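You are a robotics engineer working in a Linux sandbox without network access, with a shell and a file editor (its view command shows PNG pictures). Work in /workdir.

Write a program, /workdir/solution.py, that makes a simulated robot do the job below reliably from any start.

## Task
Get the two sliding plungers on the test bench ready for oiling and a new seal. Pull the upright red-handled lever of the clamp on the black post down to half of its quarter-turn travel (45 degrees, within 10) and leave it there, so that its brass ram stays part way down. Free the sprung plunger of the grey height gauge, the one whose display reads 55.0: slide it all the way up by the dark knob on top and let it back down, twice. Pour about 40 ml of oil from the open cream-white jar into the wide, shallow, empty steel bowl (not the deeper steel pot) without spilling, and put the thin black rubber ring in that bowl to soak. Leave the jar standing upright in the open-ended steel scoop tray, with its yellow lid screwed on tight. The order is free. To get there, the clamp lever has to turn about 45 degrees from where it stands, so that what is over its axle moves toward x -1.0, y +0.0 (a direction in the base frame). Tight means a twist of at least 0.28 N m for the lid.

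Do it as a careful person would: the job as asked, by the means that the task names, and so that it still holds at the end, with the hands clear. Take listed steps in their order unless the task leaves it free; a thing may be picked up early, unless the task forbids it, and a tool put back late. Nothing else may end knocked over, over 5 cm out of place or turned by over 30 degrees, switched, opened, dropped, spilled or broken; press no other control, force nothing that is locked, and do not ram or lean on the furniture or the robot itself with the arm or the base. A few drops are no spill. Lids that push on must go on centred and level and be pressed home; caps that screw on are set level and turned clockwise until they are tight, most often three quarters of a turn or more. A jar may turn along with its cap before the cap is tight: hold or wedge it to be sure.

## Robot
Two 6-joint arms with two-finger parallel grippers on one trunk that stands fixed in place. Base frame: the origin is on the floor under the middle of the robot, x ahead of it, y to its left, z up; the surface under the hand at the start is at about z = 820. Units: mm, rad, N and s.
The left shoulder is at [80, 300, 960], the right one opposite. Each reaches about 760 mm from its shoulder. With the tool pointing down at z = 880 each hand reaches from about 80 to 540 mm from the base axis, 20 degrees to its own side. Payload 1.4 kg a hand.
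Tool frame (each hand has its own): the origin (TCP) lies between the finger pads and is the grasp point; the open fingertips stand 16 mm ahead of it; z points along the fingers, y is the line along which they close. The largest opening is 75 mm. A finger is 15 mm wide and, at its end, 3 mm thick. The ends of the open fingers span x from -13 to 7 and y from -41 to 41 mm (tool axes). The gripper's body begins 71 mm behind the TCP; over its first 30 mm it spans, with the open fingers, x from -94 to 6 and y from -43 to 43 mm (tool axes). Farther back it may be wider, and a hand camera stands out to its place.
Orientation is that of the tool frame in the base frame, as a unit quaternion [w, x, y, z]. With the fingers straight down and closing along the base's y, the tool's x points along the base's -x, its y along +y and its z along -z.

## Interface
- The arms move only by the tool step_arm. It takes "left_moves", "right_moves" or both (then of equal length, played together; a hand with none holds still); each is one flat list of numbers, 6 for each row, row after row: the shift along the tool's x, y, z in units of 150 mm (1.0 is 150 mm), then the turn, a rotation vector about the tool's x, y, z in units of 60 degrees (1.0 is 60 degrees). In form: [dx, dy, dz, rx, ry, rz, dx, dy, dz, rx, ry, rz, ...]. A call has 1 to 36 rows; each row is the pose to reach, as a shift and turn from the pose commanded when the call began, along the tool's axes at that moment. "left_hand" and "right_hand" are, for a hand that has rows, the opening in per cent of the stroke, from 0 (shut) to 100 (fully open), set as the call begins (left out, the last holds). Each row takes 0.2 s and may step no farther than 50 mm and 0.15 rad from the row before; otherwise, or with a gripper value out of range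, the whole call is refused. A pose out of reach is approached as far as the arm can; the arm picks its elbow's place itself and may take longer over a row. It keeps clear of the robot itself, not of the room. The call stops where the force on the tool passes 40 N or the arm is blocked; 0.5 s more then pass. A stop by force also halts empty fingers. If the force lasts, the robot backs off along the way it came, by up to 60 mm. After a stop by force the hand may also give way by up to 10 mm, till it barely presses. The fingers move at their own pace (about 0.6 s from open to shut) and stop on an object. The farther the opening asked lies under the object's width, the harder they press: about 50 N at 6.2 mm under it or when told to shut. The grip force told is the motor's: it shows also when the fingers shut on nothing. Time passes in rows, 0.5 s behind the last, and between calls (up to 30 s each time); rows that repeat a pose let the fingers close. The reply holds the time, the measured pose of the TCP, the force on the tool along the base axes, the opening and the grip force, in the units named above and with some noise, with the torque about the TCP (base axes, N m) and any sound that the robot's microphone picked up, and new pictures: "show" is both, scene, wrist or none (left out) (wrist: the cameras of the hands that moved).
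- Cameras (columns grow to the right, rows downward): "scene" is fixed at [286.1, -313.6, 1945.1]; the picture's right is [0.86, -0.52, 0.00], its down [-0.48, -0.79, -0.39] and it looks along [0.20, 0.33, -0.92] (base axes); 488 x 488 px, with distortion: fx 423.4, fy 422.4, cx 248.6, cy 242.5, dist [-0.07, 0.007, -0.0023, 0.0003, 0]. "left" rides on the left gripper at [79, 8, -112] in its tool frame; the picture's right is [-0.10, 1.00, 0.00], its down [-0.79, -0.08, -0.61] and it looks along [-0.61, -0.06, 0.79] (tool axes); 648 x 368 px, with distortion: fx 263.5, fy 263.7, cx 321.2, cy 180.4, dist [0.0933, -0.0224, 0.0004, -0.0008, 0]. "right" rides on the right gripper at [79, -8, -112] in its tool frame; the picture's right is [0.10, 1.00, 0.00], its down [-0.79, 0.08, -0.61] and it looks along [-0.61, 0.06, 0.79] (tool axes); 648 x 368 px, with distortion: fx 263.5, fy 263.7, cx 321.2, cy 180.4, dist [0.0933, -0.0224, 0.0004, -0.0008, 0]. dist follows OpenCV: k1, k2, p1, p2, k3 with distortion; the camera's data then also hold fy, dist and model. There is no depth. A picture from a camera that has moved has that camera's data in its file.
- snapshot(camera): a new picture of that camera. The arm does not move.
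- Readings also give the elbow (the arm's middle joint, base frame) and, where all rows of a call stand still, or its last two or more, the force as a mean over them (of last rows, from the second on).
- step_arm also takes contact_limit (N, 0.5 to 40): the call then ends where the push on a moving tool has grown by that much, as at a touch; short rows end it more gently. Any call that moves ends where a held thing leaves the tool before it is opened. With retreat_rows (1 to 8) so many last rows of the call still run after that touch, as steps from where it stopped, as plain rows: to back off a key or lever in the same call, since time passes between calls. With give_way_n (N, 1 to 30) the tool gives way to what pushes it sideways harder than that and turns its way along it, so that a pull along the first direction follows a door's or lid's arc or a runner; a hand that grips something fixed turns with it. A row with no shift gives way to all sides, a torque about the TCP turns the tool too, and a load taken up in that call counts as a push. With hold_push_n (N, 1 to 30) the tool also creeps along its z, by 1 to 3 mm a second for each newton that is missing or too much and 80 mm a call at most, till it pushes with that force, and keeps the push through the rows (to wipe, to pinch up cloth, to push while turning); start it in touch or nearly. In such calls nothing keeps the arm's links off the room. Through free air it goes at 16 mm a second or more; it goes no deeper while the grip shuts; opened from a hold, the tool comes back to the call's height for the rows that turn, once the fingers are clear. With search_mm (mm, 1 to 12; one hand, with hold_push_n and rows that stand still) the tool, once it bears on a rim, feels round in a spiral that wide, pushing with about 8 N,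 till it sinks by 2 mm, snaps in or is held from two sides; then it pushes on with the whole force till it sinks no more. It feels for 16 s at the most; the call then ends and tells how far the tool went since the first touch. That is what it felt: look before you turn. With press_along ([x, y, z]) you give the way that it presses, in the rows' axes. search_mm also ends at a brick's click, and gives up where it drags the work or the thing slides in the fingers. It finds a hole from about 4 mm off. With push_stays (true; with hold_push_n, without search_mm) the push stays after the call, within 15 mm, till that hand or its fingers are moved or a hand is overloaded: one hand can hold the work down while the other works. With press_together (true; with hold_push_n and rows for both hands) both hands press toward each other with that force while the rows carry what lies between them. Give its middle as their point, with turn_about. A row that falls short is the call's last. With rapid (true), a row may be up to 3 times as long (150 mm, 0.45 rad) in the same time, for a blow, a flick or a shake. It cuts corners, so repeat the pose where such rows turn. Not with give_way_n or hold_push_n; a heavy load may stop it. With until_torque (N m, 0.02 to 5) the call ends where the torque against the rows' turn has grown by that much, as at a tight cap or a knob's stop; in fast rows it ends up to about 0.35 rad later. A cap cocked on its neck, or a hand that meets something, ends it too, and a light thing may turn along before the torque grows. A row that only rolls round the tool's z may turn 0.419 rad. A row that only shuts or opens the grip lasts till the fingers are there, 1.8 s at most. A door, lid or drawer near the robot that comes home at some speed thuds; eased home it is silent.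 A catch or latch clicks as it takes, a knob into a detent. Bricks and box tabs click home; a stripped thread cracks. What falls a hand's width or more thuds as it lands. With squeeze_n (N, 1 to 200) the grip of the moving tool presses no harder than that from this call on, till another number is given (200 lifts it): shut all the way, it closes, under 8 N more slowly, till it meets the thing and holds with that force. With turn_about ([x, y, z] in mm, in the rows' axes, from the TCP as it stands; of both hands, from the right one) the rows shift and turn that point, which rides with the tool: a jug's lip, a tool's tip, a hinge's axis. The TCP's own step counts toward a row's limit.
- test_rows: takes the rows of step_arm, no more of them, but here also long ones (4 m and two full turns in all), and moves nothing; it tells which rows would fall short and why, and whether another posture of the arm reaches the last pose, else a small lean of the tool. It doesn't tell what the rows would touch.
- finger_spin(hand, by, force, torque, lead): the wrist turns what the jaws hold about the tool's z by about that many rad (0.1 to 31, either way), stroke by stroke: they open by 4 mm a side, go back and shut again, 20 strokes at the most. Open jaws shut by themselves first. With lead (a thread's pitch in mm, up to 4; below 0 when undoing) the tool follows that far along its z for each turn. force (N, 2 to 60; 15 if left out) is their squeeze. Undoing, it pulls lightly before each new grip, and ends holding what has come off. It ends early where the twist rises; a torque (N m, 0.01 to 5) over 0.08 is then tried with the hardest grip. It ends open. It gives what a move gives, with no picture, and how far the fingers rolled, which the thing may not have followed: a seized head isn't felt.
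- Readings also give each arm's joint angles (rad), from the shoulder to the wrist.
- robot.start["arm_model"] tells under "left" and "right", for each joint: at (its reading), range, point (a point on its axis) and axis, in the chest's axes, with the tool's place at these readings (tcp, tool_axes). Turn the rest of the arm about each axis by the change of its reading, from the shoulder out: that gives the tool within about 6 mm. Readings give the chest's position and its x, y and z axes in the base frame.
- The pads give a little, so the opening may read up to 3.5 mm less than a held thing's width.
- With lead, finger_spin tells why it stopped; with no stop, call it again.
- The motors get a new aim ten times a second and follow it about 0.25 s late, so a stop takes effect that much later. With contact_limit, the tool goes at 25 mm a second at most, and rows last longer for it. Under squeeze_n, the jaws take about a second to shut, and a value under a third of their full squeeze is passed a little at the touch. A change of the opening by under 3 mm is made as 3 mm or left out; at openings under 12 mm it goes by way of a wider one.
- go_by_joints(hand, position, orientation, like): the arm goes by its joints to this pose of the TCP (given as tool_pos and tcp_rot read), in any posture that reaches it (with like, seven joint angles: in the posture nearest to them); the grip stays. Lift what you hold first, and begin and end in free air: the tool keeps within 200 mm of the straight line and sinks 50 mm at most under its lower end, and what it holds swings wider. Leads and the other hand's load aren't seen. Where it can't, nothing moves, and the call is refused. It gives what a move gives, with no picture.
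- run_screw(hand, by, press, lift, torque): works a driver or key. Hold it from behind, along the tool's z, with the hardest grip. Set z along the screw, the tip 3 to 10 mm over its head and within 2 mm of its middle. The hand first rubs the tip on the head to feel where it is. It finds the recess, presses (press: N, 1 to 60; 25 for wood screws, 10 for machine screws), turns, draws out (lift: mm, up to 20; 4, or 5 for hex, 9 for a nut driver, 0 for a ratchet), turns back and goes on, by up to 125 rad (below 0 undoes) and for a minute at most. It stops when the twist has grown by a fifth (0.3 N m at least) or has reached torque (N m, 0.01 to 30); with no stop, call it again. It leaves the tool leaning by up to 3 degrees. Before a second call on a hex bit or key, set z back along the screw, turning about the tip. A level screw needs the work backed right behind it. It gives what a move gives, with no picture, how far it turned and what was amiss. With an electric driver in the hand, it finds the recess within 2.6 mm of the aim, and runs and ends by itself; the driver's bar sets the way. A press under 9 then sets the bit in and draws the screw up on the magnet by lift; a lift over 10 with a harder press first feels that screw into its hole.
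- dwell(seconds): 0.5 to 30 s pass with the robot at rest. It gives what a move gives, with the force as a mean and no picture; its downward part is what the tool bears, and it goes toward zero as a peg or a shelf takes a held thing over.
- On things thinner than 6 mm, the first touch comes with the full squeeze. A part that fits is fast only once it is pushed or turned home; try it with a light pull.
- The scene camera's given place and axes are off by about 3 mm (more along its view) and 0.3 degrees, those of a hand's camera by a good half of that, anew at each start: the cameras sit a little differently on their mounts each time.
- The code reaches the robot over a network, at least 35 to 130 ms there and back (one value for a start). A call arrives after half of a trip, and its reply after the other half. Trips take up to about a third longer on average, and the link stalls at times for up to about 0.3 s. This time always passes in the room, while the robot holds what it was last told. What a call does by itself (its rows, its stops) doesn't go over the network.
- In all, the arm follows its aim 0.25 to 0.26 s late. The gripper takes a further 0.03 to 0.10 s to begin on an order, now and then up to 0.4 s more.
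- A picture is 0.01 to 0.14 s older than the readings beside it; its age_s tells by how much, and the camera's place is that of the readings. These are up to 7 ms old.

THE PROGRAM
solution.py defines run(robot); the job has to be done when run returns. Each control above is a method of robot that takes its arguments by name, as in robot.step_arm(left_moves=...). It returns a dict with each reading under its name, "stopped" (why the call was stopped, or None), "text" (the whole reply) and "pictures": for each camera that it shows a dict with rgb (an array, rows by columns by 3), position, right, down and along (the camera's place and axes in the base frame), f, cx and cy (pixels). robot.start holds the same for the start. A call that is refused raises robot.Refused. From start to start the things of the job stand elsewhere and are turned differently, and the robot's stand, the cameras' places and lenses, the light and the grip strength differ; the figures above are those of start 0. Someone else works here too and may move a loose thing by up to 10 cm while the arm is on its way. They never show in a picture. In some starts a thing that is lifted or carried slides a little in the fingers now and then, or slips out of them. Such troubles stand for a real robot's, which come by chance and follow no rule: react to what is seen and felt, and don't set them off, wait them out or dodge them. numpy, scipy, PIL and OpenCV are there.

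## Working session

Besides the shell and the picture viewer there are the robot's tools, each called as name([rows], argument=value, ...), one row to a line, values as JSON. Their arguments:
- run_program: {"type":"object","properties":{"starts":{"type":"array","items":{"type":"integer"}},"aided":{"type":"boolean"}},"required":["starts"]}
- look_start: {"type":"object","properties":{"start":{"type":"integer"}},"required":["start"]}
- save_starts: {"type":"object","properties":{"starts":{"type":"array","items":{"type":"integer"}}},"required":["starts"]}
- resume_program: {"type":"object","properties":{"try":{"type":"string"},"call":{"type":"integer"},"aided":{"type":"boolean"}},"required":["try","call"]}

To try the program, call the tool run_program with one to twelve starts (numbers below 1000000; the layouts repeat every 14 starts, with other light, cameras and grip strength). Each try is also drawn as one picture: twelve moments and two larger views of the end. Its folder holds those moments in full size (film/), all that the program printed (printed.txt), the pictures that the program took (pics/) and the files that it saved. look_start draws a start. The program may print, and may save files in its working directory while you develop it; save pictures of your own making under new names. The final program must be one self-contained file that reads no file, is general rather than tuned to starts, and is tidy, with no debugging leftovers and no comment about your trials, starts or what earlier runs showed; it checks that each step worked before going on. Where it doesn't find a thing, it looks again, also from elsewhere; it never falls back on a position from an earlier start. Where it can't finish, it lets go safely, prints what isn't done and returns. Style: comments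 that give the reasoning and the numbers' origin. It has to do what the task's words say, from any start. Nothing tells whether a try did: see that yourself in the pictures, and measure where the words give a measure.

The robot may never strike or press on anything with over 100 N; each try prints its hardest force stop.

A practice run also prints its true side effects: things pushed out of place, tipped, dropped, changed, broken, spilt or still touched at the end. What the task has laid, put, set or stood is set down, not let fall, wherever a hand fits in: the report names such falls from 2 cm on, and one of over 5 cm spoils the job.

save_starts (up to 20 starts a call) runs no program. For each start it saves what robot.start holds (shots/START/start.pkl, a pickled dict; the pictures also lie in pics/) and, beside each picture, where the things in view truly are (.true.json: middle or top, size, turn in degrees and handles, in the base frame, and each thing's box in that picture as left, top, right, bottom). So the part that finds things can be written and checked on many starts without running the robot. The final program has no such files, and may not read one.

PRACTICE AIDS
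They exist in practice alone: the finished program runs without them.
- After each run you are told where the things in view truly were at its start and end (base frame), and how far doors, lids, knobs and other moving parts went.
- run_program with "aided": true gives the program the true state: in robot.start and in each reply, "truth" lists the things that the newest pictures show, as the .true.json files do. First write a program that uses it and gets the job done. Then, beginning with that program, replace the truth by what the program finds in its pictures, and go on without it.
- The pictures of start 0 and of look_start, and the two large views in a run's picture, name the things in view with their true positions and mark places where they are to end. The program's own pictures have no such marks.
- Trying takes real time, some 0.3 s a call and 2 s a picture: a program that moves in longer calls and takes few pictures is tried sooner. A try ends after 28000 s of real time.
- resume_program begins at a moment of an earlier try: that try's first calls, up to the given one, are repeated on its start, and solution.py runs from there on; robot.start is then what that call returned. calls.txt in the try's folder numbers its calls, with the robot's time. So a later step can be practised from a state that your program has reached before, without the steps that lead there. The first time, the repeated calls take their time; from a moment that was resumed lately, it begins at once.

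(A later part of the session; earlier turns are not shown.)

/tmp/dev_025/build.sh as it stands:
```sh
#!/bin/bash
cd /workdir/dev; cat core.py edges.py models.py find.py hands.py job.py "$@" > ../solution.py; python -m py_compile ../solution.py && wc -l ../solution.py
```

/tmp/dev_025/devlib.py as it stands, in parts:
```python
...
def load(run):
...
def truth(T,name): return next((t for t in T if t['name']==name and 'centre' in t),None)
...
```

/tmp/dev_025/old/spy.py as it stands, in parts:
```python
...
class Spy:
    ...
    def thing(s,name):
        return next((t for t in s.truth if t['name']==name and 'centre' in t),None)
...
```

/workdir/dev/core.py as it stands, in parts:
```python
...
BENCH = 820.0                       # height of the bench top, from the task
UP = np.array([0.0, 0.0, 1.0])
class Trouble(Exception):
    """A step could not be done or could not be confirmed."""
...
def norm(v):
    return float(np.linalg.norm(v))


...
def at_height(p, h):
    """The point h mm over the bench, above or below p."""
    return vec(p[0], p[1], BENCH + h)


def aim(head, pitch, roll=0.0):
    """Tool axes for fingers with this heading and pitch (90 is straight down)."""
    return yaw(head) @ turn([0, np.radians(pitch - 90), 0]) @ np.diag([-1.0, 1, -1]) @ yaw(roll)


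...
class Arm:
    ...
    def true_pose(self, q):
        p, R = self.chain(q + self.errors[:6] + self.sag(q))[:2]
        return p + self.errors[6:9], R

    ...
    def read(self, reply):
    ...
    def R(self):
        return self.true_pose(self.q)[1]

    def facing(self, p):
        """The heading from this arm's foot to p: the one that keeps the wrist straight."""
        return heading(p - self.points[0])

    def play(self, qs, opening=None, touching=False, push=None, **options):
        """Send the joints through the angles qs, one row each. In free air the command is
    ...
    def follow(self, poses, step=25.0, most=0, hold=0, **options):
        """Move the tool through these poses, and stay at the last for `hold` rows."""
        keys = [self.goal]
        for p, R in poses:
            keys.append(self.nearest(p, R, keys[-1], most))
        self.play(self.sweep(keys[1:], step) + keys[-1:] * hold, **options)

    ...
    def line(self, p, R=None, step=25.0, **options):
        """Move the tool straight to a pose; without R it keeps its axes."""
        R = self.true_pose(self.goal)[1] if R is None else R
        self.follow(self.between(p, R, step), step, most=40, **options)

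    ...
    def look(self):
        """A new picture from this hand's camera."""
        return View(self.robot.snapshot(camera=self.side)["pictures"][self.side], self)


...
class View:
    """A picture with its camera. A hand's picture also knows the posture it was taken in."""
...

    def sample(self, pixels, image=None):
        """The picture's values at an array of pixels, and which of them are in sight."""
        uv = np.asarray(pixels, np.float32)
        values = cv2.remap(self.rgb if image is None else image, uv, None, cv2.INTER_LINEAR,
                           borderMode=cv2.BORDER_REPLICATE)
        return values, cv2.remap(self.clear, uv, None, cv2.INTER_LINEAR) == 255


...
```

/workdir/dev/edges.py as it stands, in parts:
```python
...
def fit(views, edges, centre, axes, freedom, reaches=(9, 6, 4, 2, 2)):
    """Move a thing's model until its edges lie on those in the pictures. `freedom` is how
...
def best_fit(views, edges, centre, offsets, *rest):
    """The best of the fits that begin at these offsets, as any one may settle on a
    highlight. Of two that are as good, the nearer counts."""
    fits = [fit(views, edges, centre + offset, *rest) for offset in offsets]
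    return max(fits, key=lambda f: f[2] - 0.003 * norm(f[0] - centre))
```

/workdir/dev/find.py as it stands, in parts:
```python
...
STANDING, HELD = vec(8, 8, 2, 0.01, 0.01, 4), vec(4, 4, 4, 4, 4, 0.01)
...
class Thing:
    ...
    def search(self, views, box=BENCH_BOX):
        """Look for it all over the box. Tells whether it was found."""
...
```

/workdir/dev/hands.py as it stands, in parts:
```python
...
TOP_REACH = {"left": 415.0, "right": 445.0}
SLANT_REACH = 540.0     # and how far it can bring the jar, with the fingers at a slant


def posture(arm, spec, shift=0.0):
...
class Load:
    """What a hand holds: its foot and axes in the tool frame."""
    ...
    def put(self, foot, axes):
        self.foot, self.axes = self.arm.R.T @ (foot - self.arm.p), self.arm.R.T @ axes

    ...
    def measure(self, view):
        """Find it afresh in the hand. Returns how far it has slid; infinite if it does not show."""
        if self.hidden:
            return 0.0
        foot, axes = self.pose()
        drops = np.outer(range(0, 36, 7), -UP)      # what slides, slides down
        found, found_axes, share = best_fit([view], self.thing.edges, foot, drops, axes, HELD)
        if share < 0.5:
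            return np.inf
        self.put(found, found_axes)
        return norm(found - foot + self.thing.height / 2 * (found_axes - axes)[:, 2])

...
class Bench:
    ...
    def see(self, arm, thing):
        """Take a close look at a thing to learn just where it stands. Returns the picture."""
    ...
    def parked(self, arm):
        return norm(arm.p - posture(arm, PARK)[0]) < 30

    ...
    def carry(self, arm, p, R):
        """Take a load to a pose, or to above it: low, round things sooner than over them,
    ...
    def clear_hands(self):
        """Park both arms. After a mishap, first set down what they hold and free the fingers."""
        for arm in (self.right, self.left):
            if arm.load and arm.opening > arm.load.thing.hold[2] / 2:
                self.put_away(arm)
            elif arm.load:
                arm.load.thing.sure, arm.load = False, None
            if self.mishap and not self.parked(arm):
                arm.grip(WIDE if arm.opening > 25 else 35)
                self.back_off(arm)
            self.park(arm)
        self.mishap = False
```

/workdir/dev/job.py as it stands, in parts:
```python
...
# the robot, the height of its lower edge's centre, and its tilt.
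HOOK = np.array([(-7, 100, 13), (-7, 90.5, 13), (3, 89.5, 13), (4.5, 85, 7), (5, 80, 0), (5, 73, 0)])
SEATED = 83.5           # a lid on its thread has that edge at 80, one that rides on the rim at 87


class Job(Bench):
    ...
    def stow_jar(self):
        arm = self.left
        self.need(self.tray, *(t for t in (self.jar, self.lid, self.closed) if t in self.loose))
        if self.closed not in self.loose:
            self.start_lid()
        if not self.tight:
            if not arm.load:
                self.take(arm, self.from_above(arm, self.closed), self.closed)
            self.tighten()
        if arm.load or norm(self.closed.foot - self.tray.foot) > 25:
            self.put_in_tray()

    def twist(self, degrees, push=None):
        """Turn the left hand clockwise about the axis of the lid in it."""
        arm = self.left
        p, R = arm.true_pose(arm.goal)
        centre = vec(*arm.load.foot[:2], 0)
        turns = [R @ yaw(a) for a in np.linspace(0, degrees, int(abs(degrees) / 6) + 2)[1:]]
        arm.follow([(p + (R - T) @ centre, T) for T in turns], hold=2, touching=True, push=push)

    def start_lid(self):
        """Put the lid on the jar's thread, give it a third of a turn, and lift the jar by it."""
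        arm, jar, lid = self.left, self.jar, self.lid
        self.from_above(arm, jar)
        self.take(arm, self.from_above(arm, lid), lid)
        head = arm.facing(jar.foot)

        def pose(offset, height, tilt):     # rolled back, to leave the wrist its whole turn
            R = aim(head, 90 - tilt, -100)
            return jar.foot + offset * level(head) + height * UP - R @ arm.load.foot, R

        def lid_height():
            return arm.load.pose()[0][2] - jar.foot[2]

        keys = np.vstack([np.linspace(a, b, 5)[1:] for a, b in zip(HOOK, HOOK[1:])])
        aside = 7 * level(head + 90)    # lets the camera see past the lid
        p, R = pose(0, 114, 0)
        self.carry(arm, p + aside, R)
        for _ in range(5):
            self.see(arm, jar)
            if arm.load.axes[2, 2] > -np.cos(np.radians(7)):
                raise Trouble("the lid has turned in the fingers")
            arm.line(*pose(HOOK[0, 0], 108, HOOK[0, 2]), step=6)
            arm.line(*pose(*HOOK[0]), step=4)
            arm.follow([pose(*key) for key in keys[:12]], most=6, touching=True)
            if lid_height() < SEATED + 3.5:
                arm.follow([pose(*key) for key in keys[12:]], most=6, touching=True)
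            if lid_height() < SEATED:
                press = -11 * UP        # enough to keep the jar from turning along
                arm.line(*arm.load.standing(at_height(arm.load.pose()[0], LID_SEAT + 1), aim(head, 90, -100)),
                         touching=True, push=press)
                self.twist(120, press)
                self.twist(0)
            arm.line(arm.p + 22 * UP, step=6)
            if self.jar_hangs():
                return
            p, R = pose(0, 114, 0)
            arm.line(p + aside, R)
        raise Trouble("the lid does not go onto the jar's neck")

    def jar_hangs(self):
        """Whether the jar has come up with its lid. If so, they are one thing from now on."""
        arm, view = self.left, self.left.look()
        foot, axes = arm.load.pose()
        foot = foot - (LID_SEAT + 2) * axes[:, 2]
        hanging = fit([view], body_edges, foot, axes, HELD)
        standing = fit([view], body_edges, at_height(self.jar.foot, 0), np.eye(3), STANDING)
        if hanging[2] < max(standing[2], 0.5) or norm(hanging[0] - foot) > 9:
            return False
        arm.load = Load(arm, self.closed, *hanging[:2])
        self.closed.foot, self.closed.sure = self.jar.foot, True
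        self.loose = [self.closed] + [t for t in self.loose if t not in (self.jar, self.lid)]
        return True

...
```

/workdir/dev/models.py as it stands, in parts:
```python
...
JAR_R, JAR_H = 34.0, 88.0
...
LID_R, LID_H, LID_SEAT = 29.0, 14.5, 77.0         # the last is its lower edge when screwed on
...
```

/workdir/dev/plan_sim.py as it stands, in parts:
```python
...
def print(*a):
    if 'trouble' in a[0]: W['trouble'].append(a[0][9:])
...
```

View /workdir/v/96_a.png

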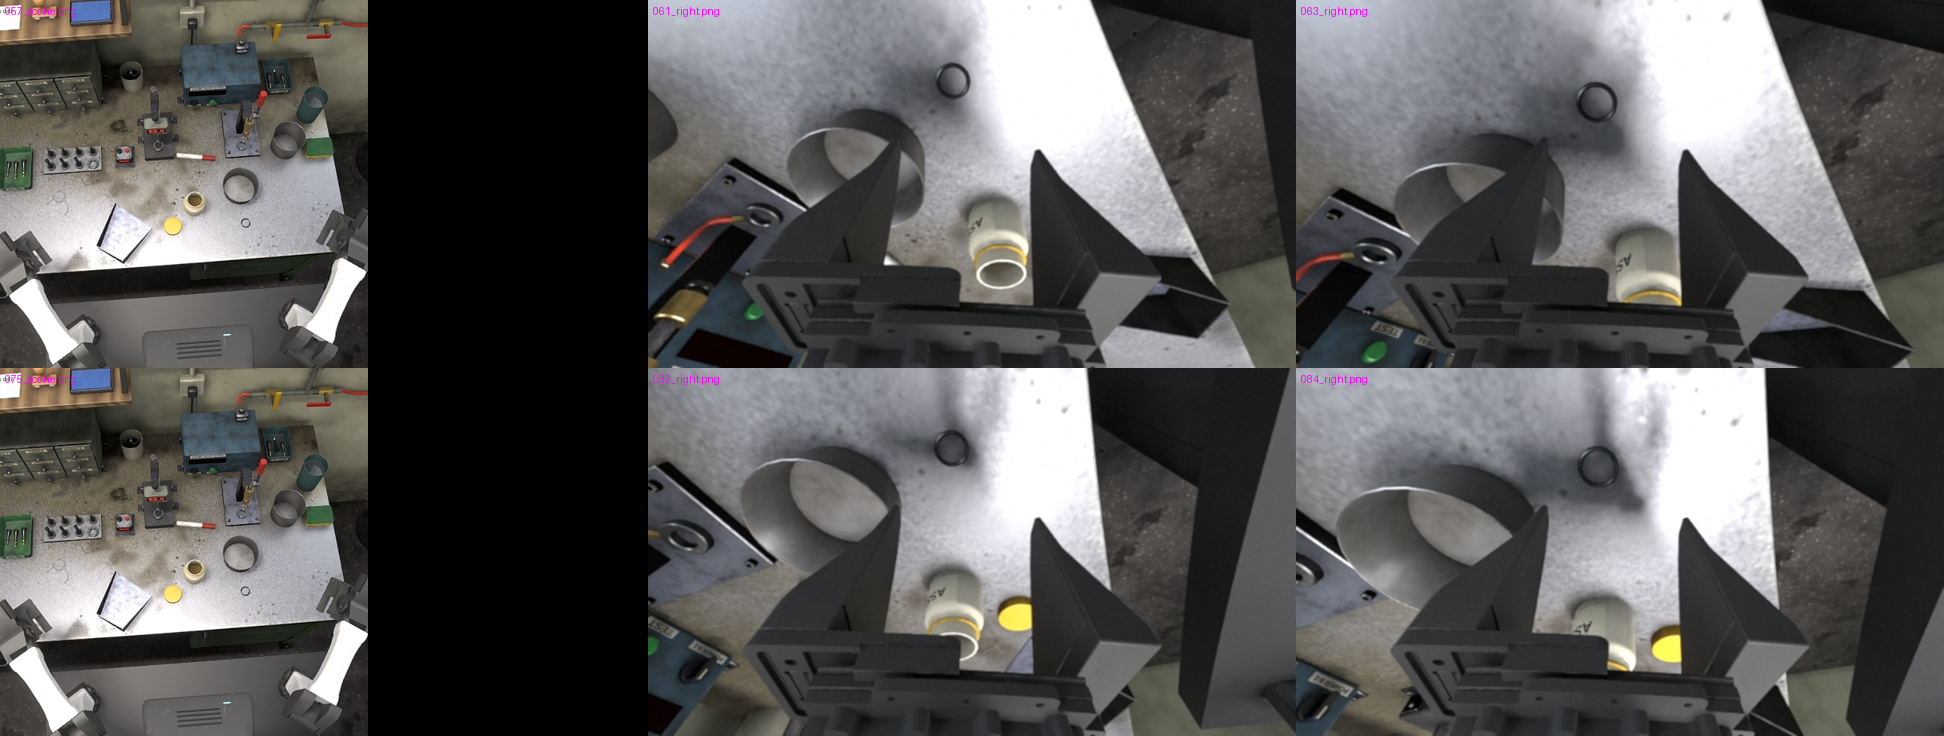

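```bash
cd /workdir/dev; cat > t80.py <<'EOF'
from devlib import *
import json
from PIL import Image
def test(v,foot,axes):
    out=[]
    fits=[fit([v],body_edges,foot-d*UP,axes,HELD) for d in range(0,36,7)]
    b=max(fits,key=lambda f:f[2]-0.003*norm(f[0]-foot))
    return 'shares',np.round([f[2] for f in fits],2),'dz',np.round([(f[0]-foot)[2] for f in fits]),'best %.2f off %.1f'%(b[2],norm(b[0]-foot))
for run in sorted(glob.glob('/workdir/runs/02[6-9]_*')+glob.glob('/workdir/runs/033*')):
    if not os.path.exists(run+'/log.pkl'): continue
    d=load(run)
    F=[f for f in d['fits'] if f['tag'].endswith('jar_hangs')][::2]
    for f in F:
        v=d['V'][f['views'][0]]; t=truth(v.truth or [],'assembly oil jar')
        print(run[-12:],'HANG' if t and t['centre'][2]>870 else 'no  ' if t else '?',*test(v,f['c0'],f['a0']))
    if run.endswith('033_start104'):
        arm=d['A']['left']; f=F[0]; v0=d['V'][f['views'][0]]
        p0,R0=arm.true_pose(v0.q)
        pic=json.load(open('/workdir/runs/032_start104/pics/241_left.json')); pic['rgb']=np.array(Image.open('/workdir/runs/032_start104/pics/241_left.png').convert('RGB'))
        arm.q=v0.q; arm.opening=56.3; v=View(pic,arm); p,R=arm.true_pose(v.q)
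        lf=f['c0']+(LID_SEAT+2)*f['a0'][:,2]
        lf,la,s=fit([v],lid_edges,p+R@R0.T@(lf-p0),R@R0.T@f['a0'],HELD)
        print('FAILED TRY',s,*test(v,lf-(LID_SEAT+2)*la[:,2],la))
EOF
python3 t80.py
cat > /tmp/first.py <<'EOF'
import glob,re,numpy as np
res={}
for f in sorted(glob.glob('/workdir/runs/02[6-9]_*/out.txt')+glob.glob('/workdir/runs/033*/out.txt')):
    first=False
    for l in open(f):
        if 'shut_on' in l: first=True
        m=re.search(r'held v\d+ ([a-z ]+) \[.*slid=([\d.inf]+)',l)
        if m: res.setdefault((m.group(1),first),[]).append(float(m.group(2))); first=False
for k,v in res.items(): print(k,len(v),'median',np.median(v),np.sort(v)[-10:])
EOF
python3 /tmp/first.py
```

```text
/026_start43 HANG shares [0.76 0.76 0.63 0.47 0.44 0.29] dz [ -0.  -3.  -9. -17. -27. -33.] best 0.76 off 1.5
/026_start45 HANG shares [0.82 0.83 0.66 0.53 0.45 0.44] dz [  1.  -2.  -9. -17. -25. -34.] best 0.83 off 2.3
/026_start51 no   shares [0.4  0.34 0.78 0.8  0.93 0.93] dz [  3.  -5. -18. -23. -29. -31.] best 0.93 off 31.0
/026_start51 HANG shares [0.9  0.9  0.83 0.44 0.51 0.3 ] dz [  1.  -1.  -5. -16. -27. -33.] best 0.90 off 2.1
/026_start52 HANG shares [0.68 0.61 0.51 0.5  0.3  0.26] dz [  1.  -3. -10. -18. -28. -34.] best 0.68 off 1.8
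/027_start56 HANG shares [0.8  0.73 0.69 0.47 0.36 0.44] dz [  2.  -3. -11. -18. -26. -34.] best 0.80 off 3.0
/027_start57 HANG shares [0.83 0.8  0.68 0.53 0.46 0.41] dz [  1.  -2. -10. -18. -26. -34.] best 0.83 off 3.1
/027_start58 HANG shares [0.93 0.84 0.83 0.57 0.53 0.45] dz [  0.  -2.  -6. -18. -25. -33.] best 0.93 off 1.8
/027_start59 no   shares [0.69 0.7  0.71 0.83 0.86 0.86] dz [ -1.  -4. -14. -28. -30. -33.] best 0.86 off 30.4
/027_start59 HANG shares [0.88 0.78 0.64 0.5  0.49 0.29] dz [  2.  -2. -10. -18. -27. -33.] best 0.88 off 3.1
/027_start60 HANG shares [0.85 0.84 0.69 0.45 0.52 0.  ] dz [  1.  -2.  -7. -20. -27. -35.] best 0.85 off 1.9
/027_start61 HANG shares [0.86 0.8  0.73 0.55 0.48 0.36] dz [  1.  -2. -10. -17. -26. -34.] best 0.86 off 2.6
/027_start62 HANG shares [0.7  0.68 0.62 0.46 0.43 0.26] dz [  1.  -5. -10. -18. -26. -34.] best 0.70 off 2.5
/027_start63 HANG shares [0.8  0.77 0.64 0.49 0.51 0.53] dz [  0.  -3.  -8. -18. -25. -33.] best 0.80 off 2.2
/027_start64 HANG shares [0.89 0.87 0.86 0.39 0.43 0.  ] dz [  1.  -1.  -4. -19. -25. -35.] best 0.89 off 1.1
/027_start65 HANG shares [0.77 0.78 0.63 0.57 0.46 0.29] dz [  0.  -3. -10. -18. -25. -34.] best 0.78 off 3.3
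/027_start66 HANG shares [0.73 0.72 0.58 0.5  0.35 0.28] dz [  2.  -1. -12. -17. -27. -34.] best 0.73 off 3.2
/027_start68 HANG shares [0.89 0.85 0.69 0.56 0.31 0.32] dz [  1.  -2.  -8. -16. -26. -33.] best 0.89 off 2.0
/028_start69 HANG shares [0.8  0.8  0.71 0.51 0.32 0.31] dz [  1.  -3.  -8. -18. -27. -34.] best 0.80 off 2.4
/028_start70 HANG shares [0.77 0.68 0.64 0.5  0.31 0.39] dz [  1.  -6. -10. -17. -27. -33.] best 0.77 off 2.5
/028_start71 HANG shares [0.84 0.81 0.74 0.56 0.46 0.29] dz [  0.  -3. -10. -17. -26. -34.] best 0.84 off 1.8
/028_start72 HANG shares [0.71 0.72 0.53 0.52 0.38 0.32] dz [  1.  -3. -11. -18. -27. -34.] best 0.71 off 2.6
/028_start73 HANG shares [0.86 0.78 0.59 0.47 0.4  0.41] dz [  1.  -3. -10. -19. -26. -33.] best 0.86 off 3.1
/028_start74 HANG shares [0.85 0.84 0.77 0.4  0.32 0.5 ] dz [ -0.  -3.  -6. -17. -26. -34.] best 0.85 off 3.0
/028_start75 HANG shares [0.85 0.8  0.7  0.54 0.47 0.45] dz [  1.  -1. -10. -17. -26. -33.] best 0.85 off 3.0
/028_start76 HANG shares [0.81 0.82 0.72 0.48 0.42 0.27] dz [ -0.  -3.  -8. -18. -26. -34.] best 0.82 off 3.8
/028_start77 HANG shares [0.78 0.77 0.62 0.49 0.5  0.44] dz [  1.  -4. -10. -18. -26. -33.] best 0.78 off 3.8
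/028_start78 HANG shares [0.85 0.86 0.8  0.63 0.52 0.56] dz [ -0.  -3.  -7. -16. -26. -33.] best 0.86 off 4.6
/028_start79 HANG shares [0.78 0.77 0.57 0.53 0.45 0.29] dz [  1.  -3. -10. -19. -26. -34.] best 0.78 off 3.4
/028_start80 HANG shares [0.74 0.7  0.69 0.52 0.36 0.27] dz [  1.  -3.  -8. -17. -25. -33.] best 0.74 off 2.1
033_start104 no   shares [0.48 0.37 0.41 0.79 0.85 0.78] dz [ -1.  -5. -15. -24. -28. -32.] best 0.85 off 28.5
033_start104 no   shares [0.26 0.4  0.19 0.45 0.18 0.78] dz [  1.  -6. -15. -20. -28. -31.] best 0.78 off 32.6
033_start104 no   shares [0.45 0.48 0.55 0.75 0.82 0.55] dz [ -1.  -8. -16. -25. -30. -31.] best 0.82 off 30.5
033_start104 no   shares [0.41 0.44 0.16 0.35 0.41 0.43] dz [  1.  -6. -13. -21. -29. -35.] best 0.44 off 7.1
033_start104 HANG shares [0.86 0.81 0.62 0.46 0.48 0.4 ] dz [  2.  -1.  -8. -19. -27. -32.] best 0.86 off 3.1
FAILED TRY 0.9814814925193787 shares [0.55 0.54 0.7  0.78 0.73 0.73] dz [  1.  -6. -12. -20. -27. -33.] best 0.78 off 21.0
/033_start96 HANG shares [0.76 0.73 0.65 0.54 0.45 0.37] dz [ -1.  -4. -10. -18. -25. -33.] best 0.76 off 3.3
('jar', True) 70 median 1.55 [ 2.3  2.4  2.5  2.5  2.5  2.7  3.2  3.6 27.8 30. ]
('jar', False) 489 median 0.9 [ 4.1  4.2  4.6  5.2  5.6  5.7  6.4  6.5 19.3 34.7]
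('lid', True) 33 median 1.8 [2.8 2.9 2.9 3.1 3.1 3.2 3.5 4.1 4.2 4.8]
('lid', False) 117 median 0.6 [1.6 1.6 1.7 1.7 1.7 2.  2.  2.  2.5 2.8]
('closed jar', False) 309 median 0.8 [3.6 3.7 3.7 3.9 3.9 4.  4.1 4.1 4.1 4.6]
```

```bash
cd /workdir/dev; mkdir -p bak/a; cp core.py hands.py job.py bak/a/; python3 - <<'EOF'
def sub(f,a,b):
    s=open(f).read(); assert s.count(a)==1,(f,a,s.count(a)); open(f,'w').write(s.replace(a,b))
sub('core.py','''    def sample(self, pixels, image=None):''','''    def sighted(self, p, z):
        """The point at the height z on the line of sight through p."""
        return self.o + (p - self.o) * (z - self.o[2]) / (p[2] - self.o[2])

    def sample(self, pixels, image=None):''')
sub('hands.py','''        drops = np.outer(range(0, 36, 7), -UP)      # what slides, slides down
        found, found_axes, share = best_fit([view], self.thing.edges, foot, drops, axes, HELD)''',
'''        found, found_axes, share = best_fit([view], self.thing.edges, foot, DROPS, axes, HELD)''')
sub('hands.py','''SLANT_REACH = 540.0     # and how far it can bring the jar, with the fingers at a slant
''','''SLANT_REACH = 540.0     # and how far it can bring the jar, with the fingers at a slant
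DROPS = np.outer(range(0, 36, 7), -UP)      # where a load is looked for: what slides, slides down
''')
sub('hands.py','''            if self.mishap and not self.parked(arm):
''','''            if self.mishap and not self.parked(arm):
                arm.play([arm.q], touching=True)    # a fingertip that still presses would stick
''')
sub('job.py','''HOOK = np.array([(-7, 100, 13), (-7, 90.5, 13), (3, 89.5, 13), (4.5, 85, 7), (5, 80, 0), (5, 73, 0)])
SEATED = 83.5           # a lid on its thread has that edge at 80, one that rides on the rim at 87
''','''HOOK = np.array([(-7, 102, 13), (-7, 92, 13), (3, 91, 13), (4.5, 86.5, 7), (5, 81.5, 0), (5, 75, 0)])
ON_THREAD = 80.0        # the height of that edge once the lid has dropped over the neck
''')
sub('job.py','''        head = arm.facing(jar.foot)

        def pose(offset''','''        lead = arm.p[2] - BENCH     # from the TCP down to the lid's lower edge
        head = arm.facing(jar.foot)

        def pose(offset''')
sub('job.py','''            return arm.load.pose()[0][2] - jar.foot[2]
''','''            return arm.load.pose()[0][2] - BENCH
''')
sub('job.py','''        p, R = pose(0, 114, 0)
        self.carry(arm, p + aside, R)
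        for _ in range(5):
            self.see(arm, jar)
            if arm.load.axes[2, 2] > -np.cos(np.radians(7)):
                raise Trouble("the lid has turned in the fingers")
            arm.line(*pose(HOOK[0, 0], 108, HOOK[0, 2]), step=6)
            arm.line(*pose(*HOOK[0]), step=4)
            arm.follow([pose(*key) for key in keys[:12]], most=6, touching=True)
            if lid_height() < SEATED + 3.5:
                arm.follow([pose(*key) for key in keys[12:]], most=6, touching=True)
            if lid_height() < SEATED:
                press = -11 * UP        # enough to keep the jar from turning along
                arm.line(*arm.load.standing(at_height(arm.load.pose()[0], LID_SEAT + 1), aim(head, 90, -100)),
                         touching=True, push=press)
                self.twist(120, press)
                self.twist(0)
            arm.line(arm.p + 22 * UP, step=6)
            if self.jar_hangs():
                return
            p, R = pose(0, 114, 0)
            arm.line(p + aside, R)
''','''        p, R = pose(0, 116, 0)
        self.carry(arm, p + aside, R)
        for _ in range(5):
            view = self.see(arm, jar)
            if arm.load.axes[2, 2] > -np.cos(np.radians(7)):
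                raise Trouble("the lid has turned in the fingers")
            # A picture can be 5 mm off in distance, too much for the hook. The heights settle it.
            foot, axes = arm.load.pose()
            arm.load.put(view.sighted(foot, arm.p[2] - lead), axes)
            jar.foot = view.sighted(jar.foot, BENCH)
            arm.line(*pose(HOOK[0, 0], 110, HOOK[0, 2]), step=6)
            arm.line(*pose(*HOOK[0]), step=4)
            arm.follow([pose(*key) for key in keys[:12]], most=6, touching=True)
            if lid_height() < JAR_H + 2:        # higher, the tilted lid rides on the rim
                arm.follow([pose(*key) for key in keys[12:]], most=6, touching=True)
            if lid_height() < (JAR_H + ON_THREAD) / 2:
                press = -11 * UP        # enough to keep the jar from turning along
                arm.line(*arm.load.standing(at_height(arm.load.pose()[0], ON_THREAD), aim(head, 90, -100)),
                         touching=True, push=press)
                self.twist(120, press)
                self.twist(0)
            arm.line(arm.p + 22 * UP, step=6)
            if self.jar_hangs():
                return
            p, R = pose(0, 116, 0)
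            arm.line(p + aside, R)
''')
sub('job.py','''        arm, view = self.left, self.left.look()
        foot, axes = arm.load.pose()
        foot = foot - (LID_SEAT + 2) * axes[:, 2]
        hanging = fit([view], body_edges, foot, axes, HELD)
        standing = fit([view], body_edges, at_height(self.jar.foot, 0), np.eye(3), STANDING)
        if hanging[2] < max(standing[2], 0.5) or norm(hanging[0] - foot) > 9:
            return False
        arm.load = Load(arm, self.closed, *hanging[:2])
''','''        arm = self.left
        foot, axes = arm.load.pose()
        hanging = foot - ON_THREAD * axes[:, 2]
        foot, axes, share = best_fit([arm.look()], body_edges, hanging, DROPS, axes, HELD)
        if share < 0.55:        # a fit at the wrong height may still find half of the edges
            return False
        if norm(foot - hanging) > 11:       # half the lift: it stands, perhaps pushed a little
            self.jar.foot = at_height(foot, 0)
            return False
        arm.load = Load(arm, self.closed, foot, axes)
''')
EOF
./build.sh spy.py; grep -n SEATED *.py | head
```

```text
1853 ../solution.py
```

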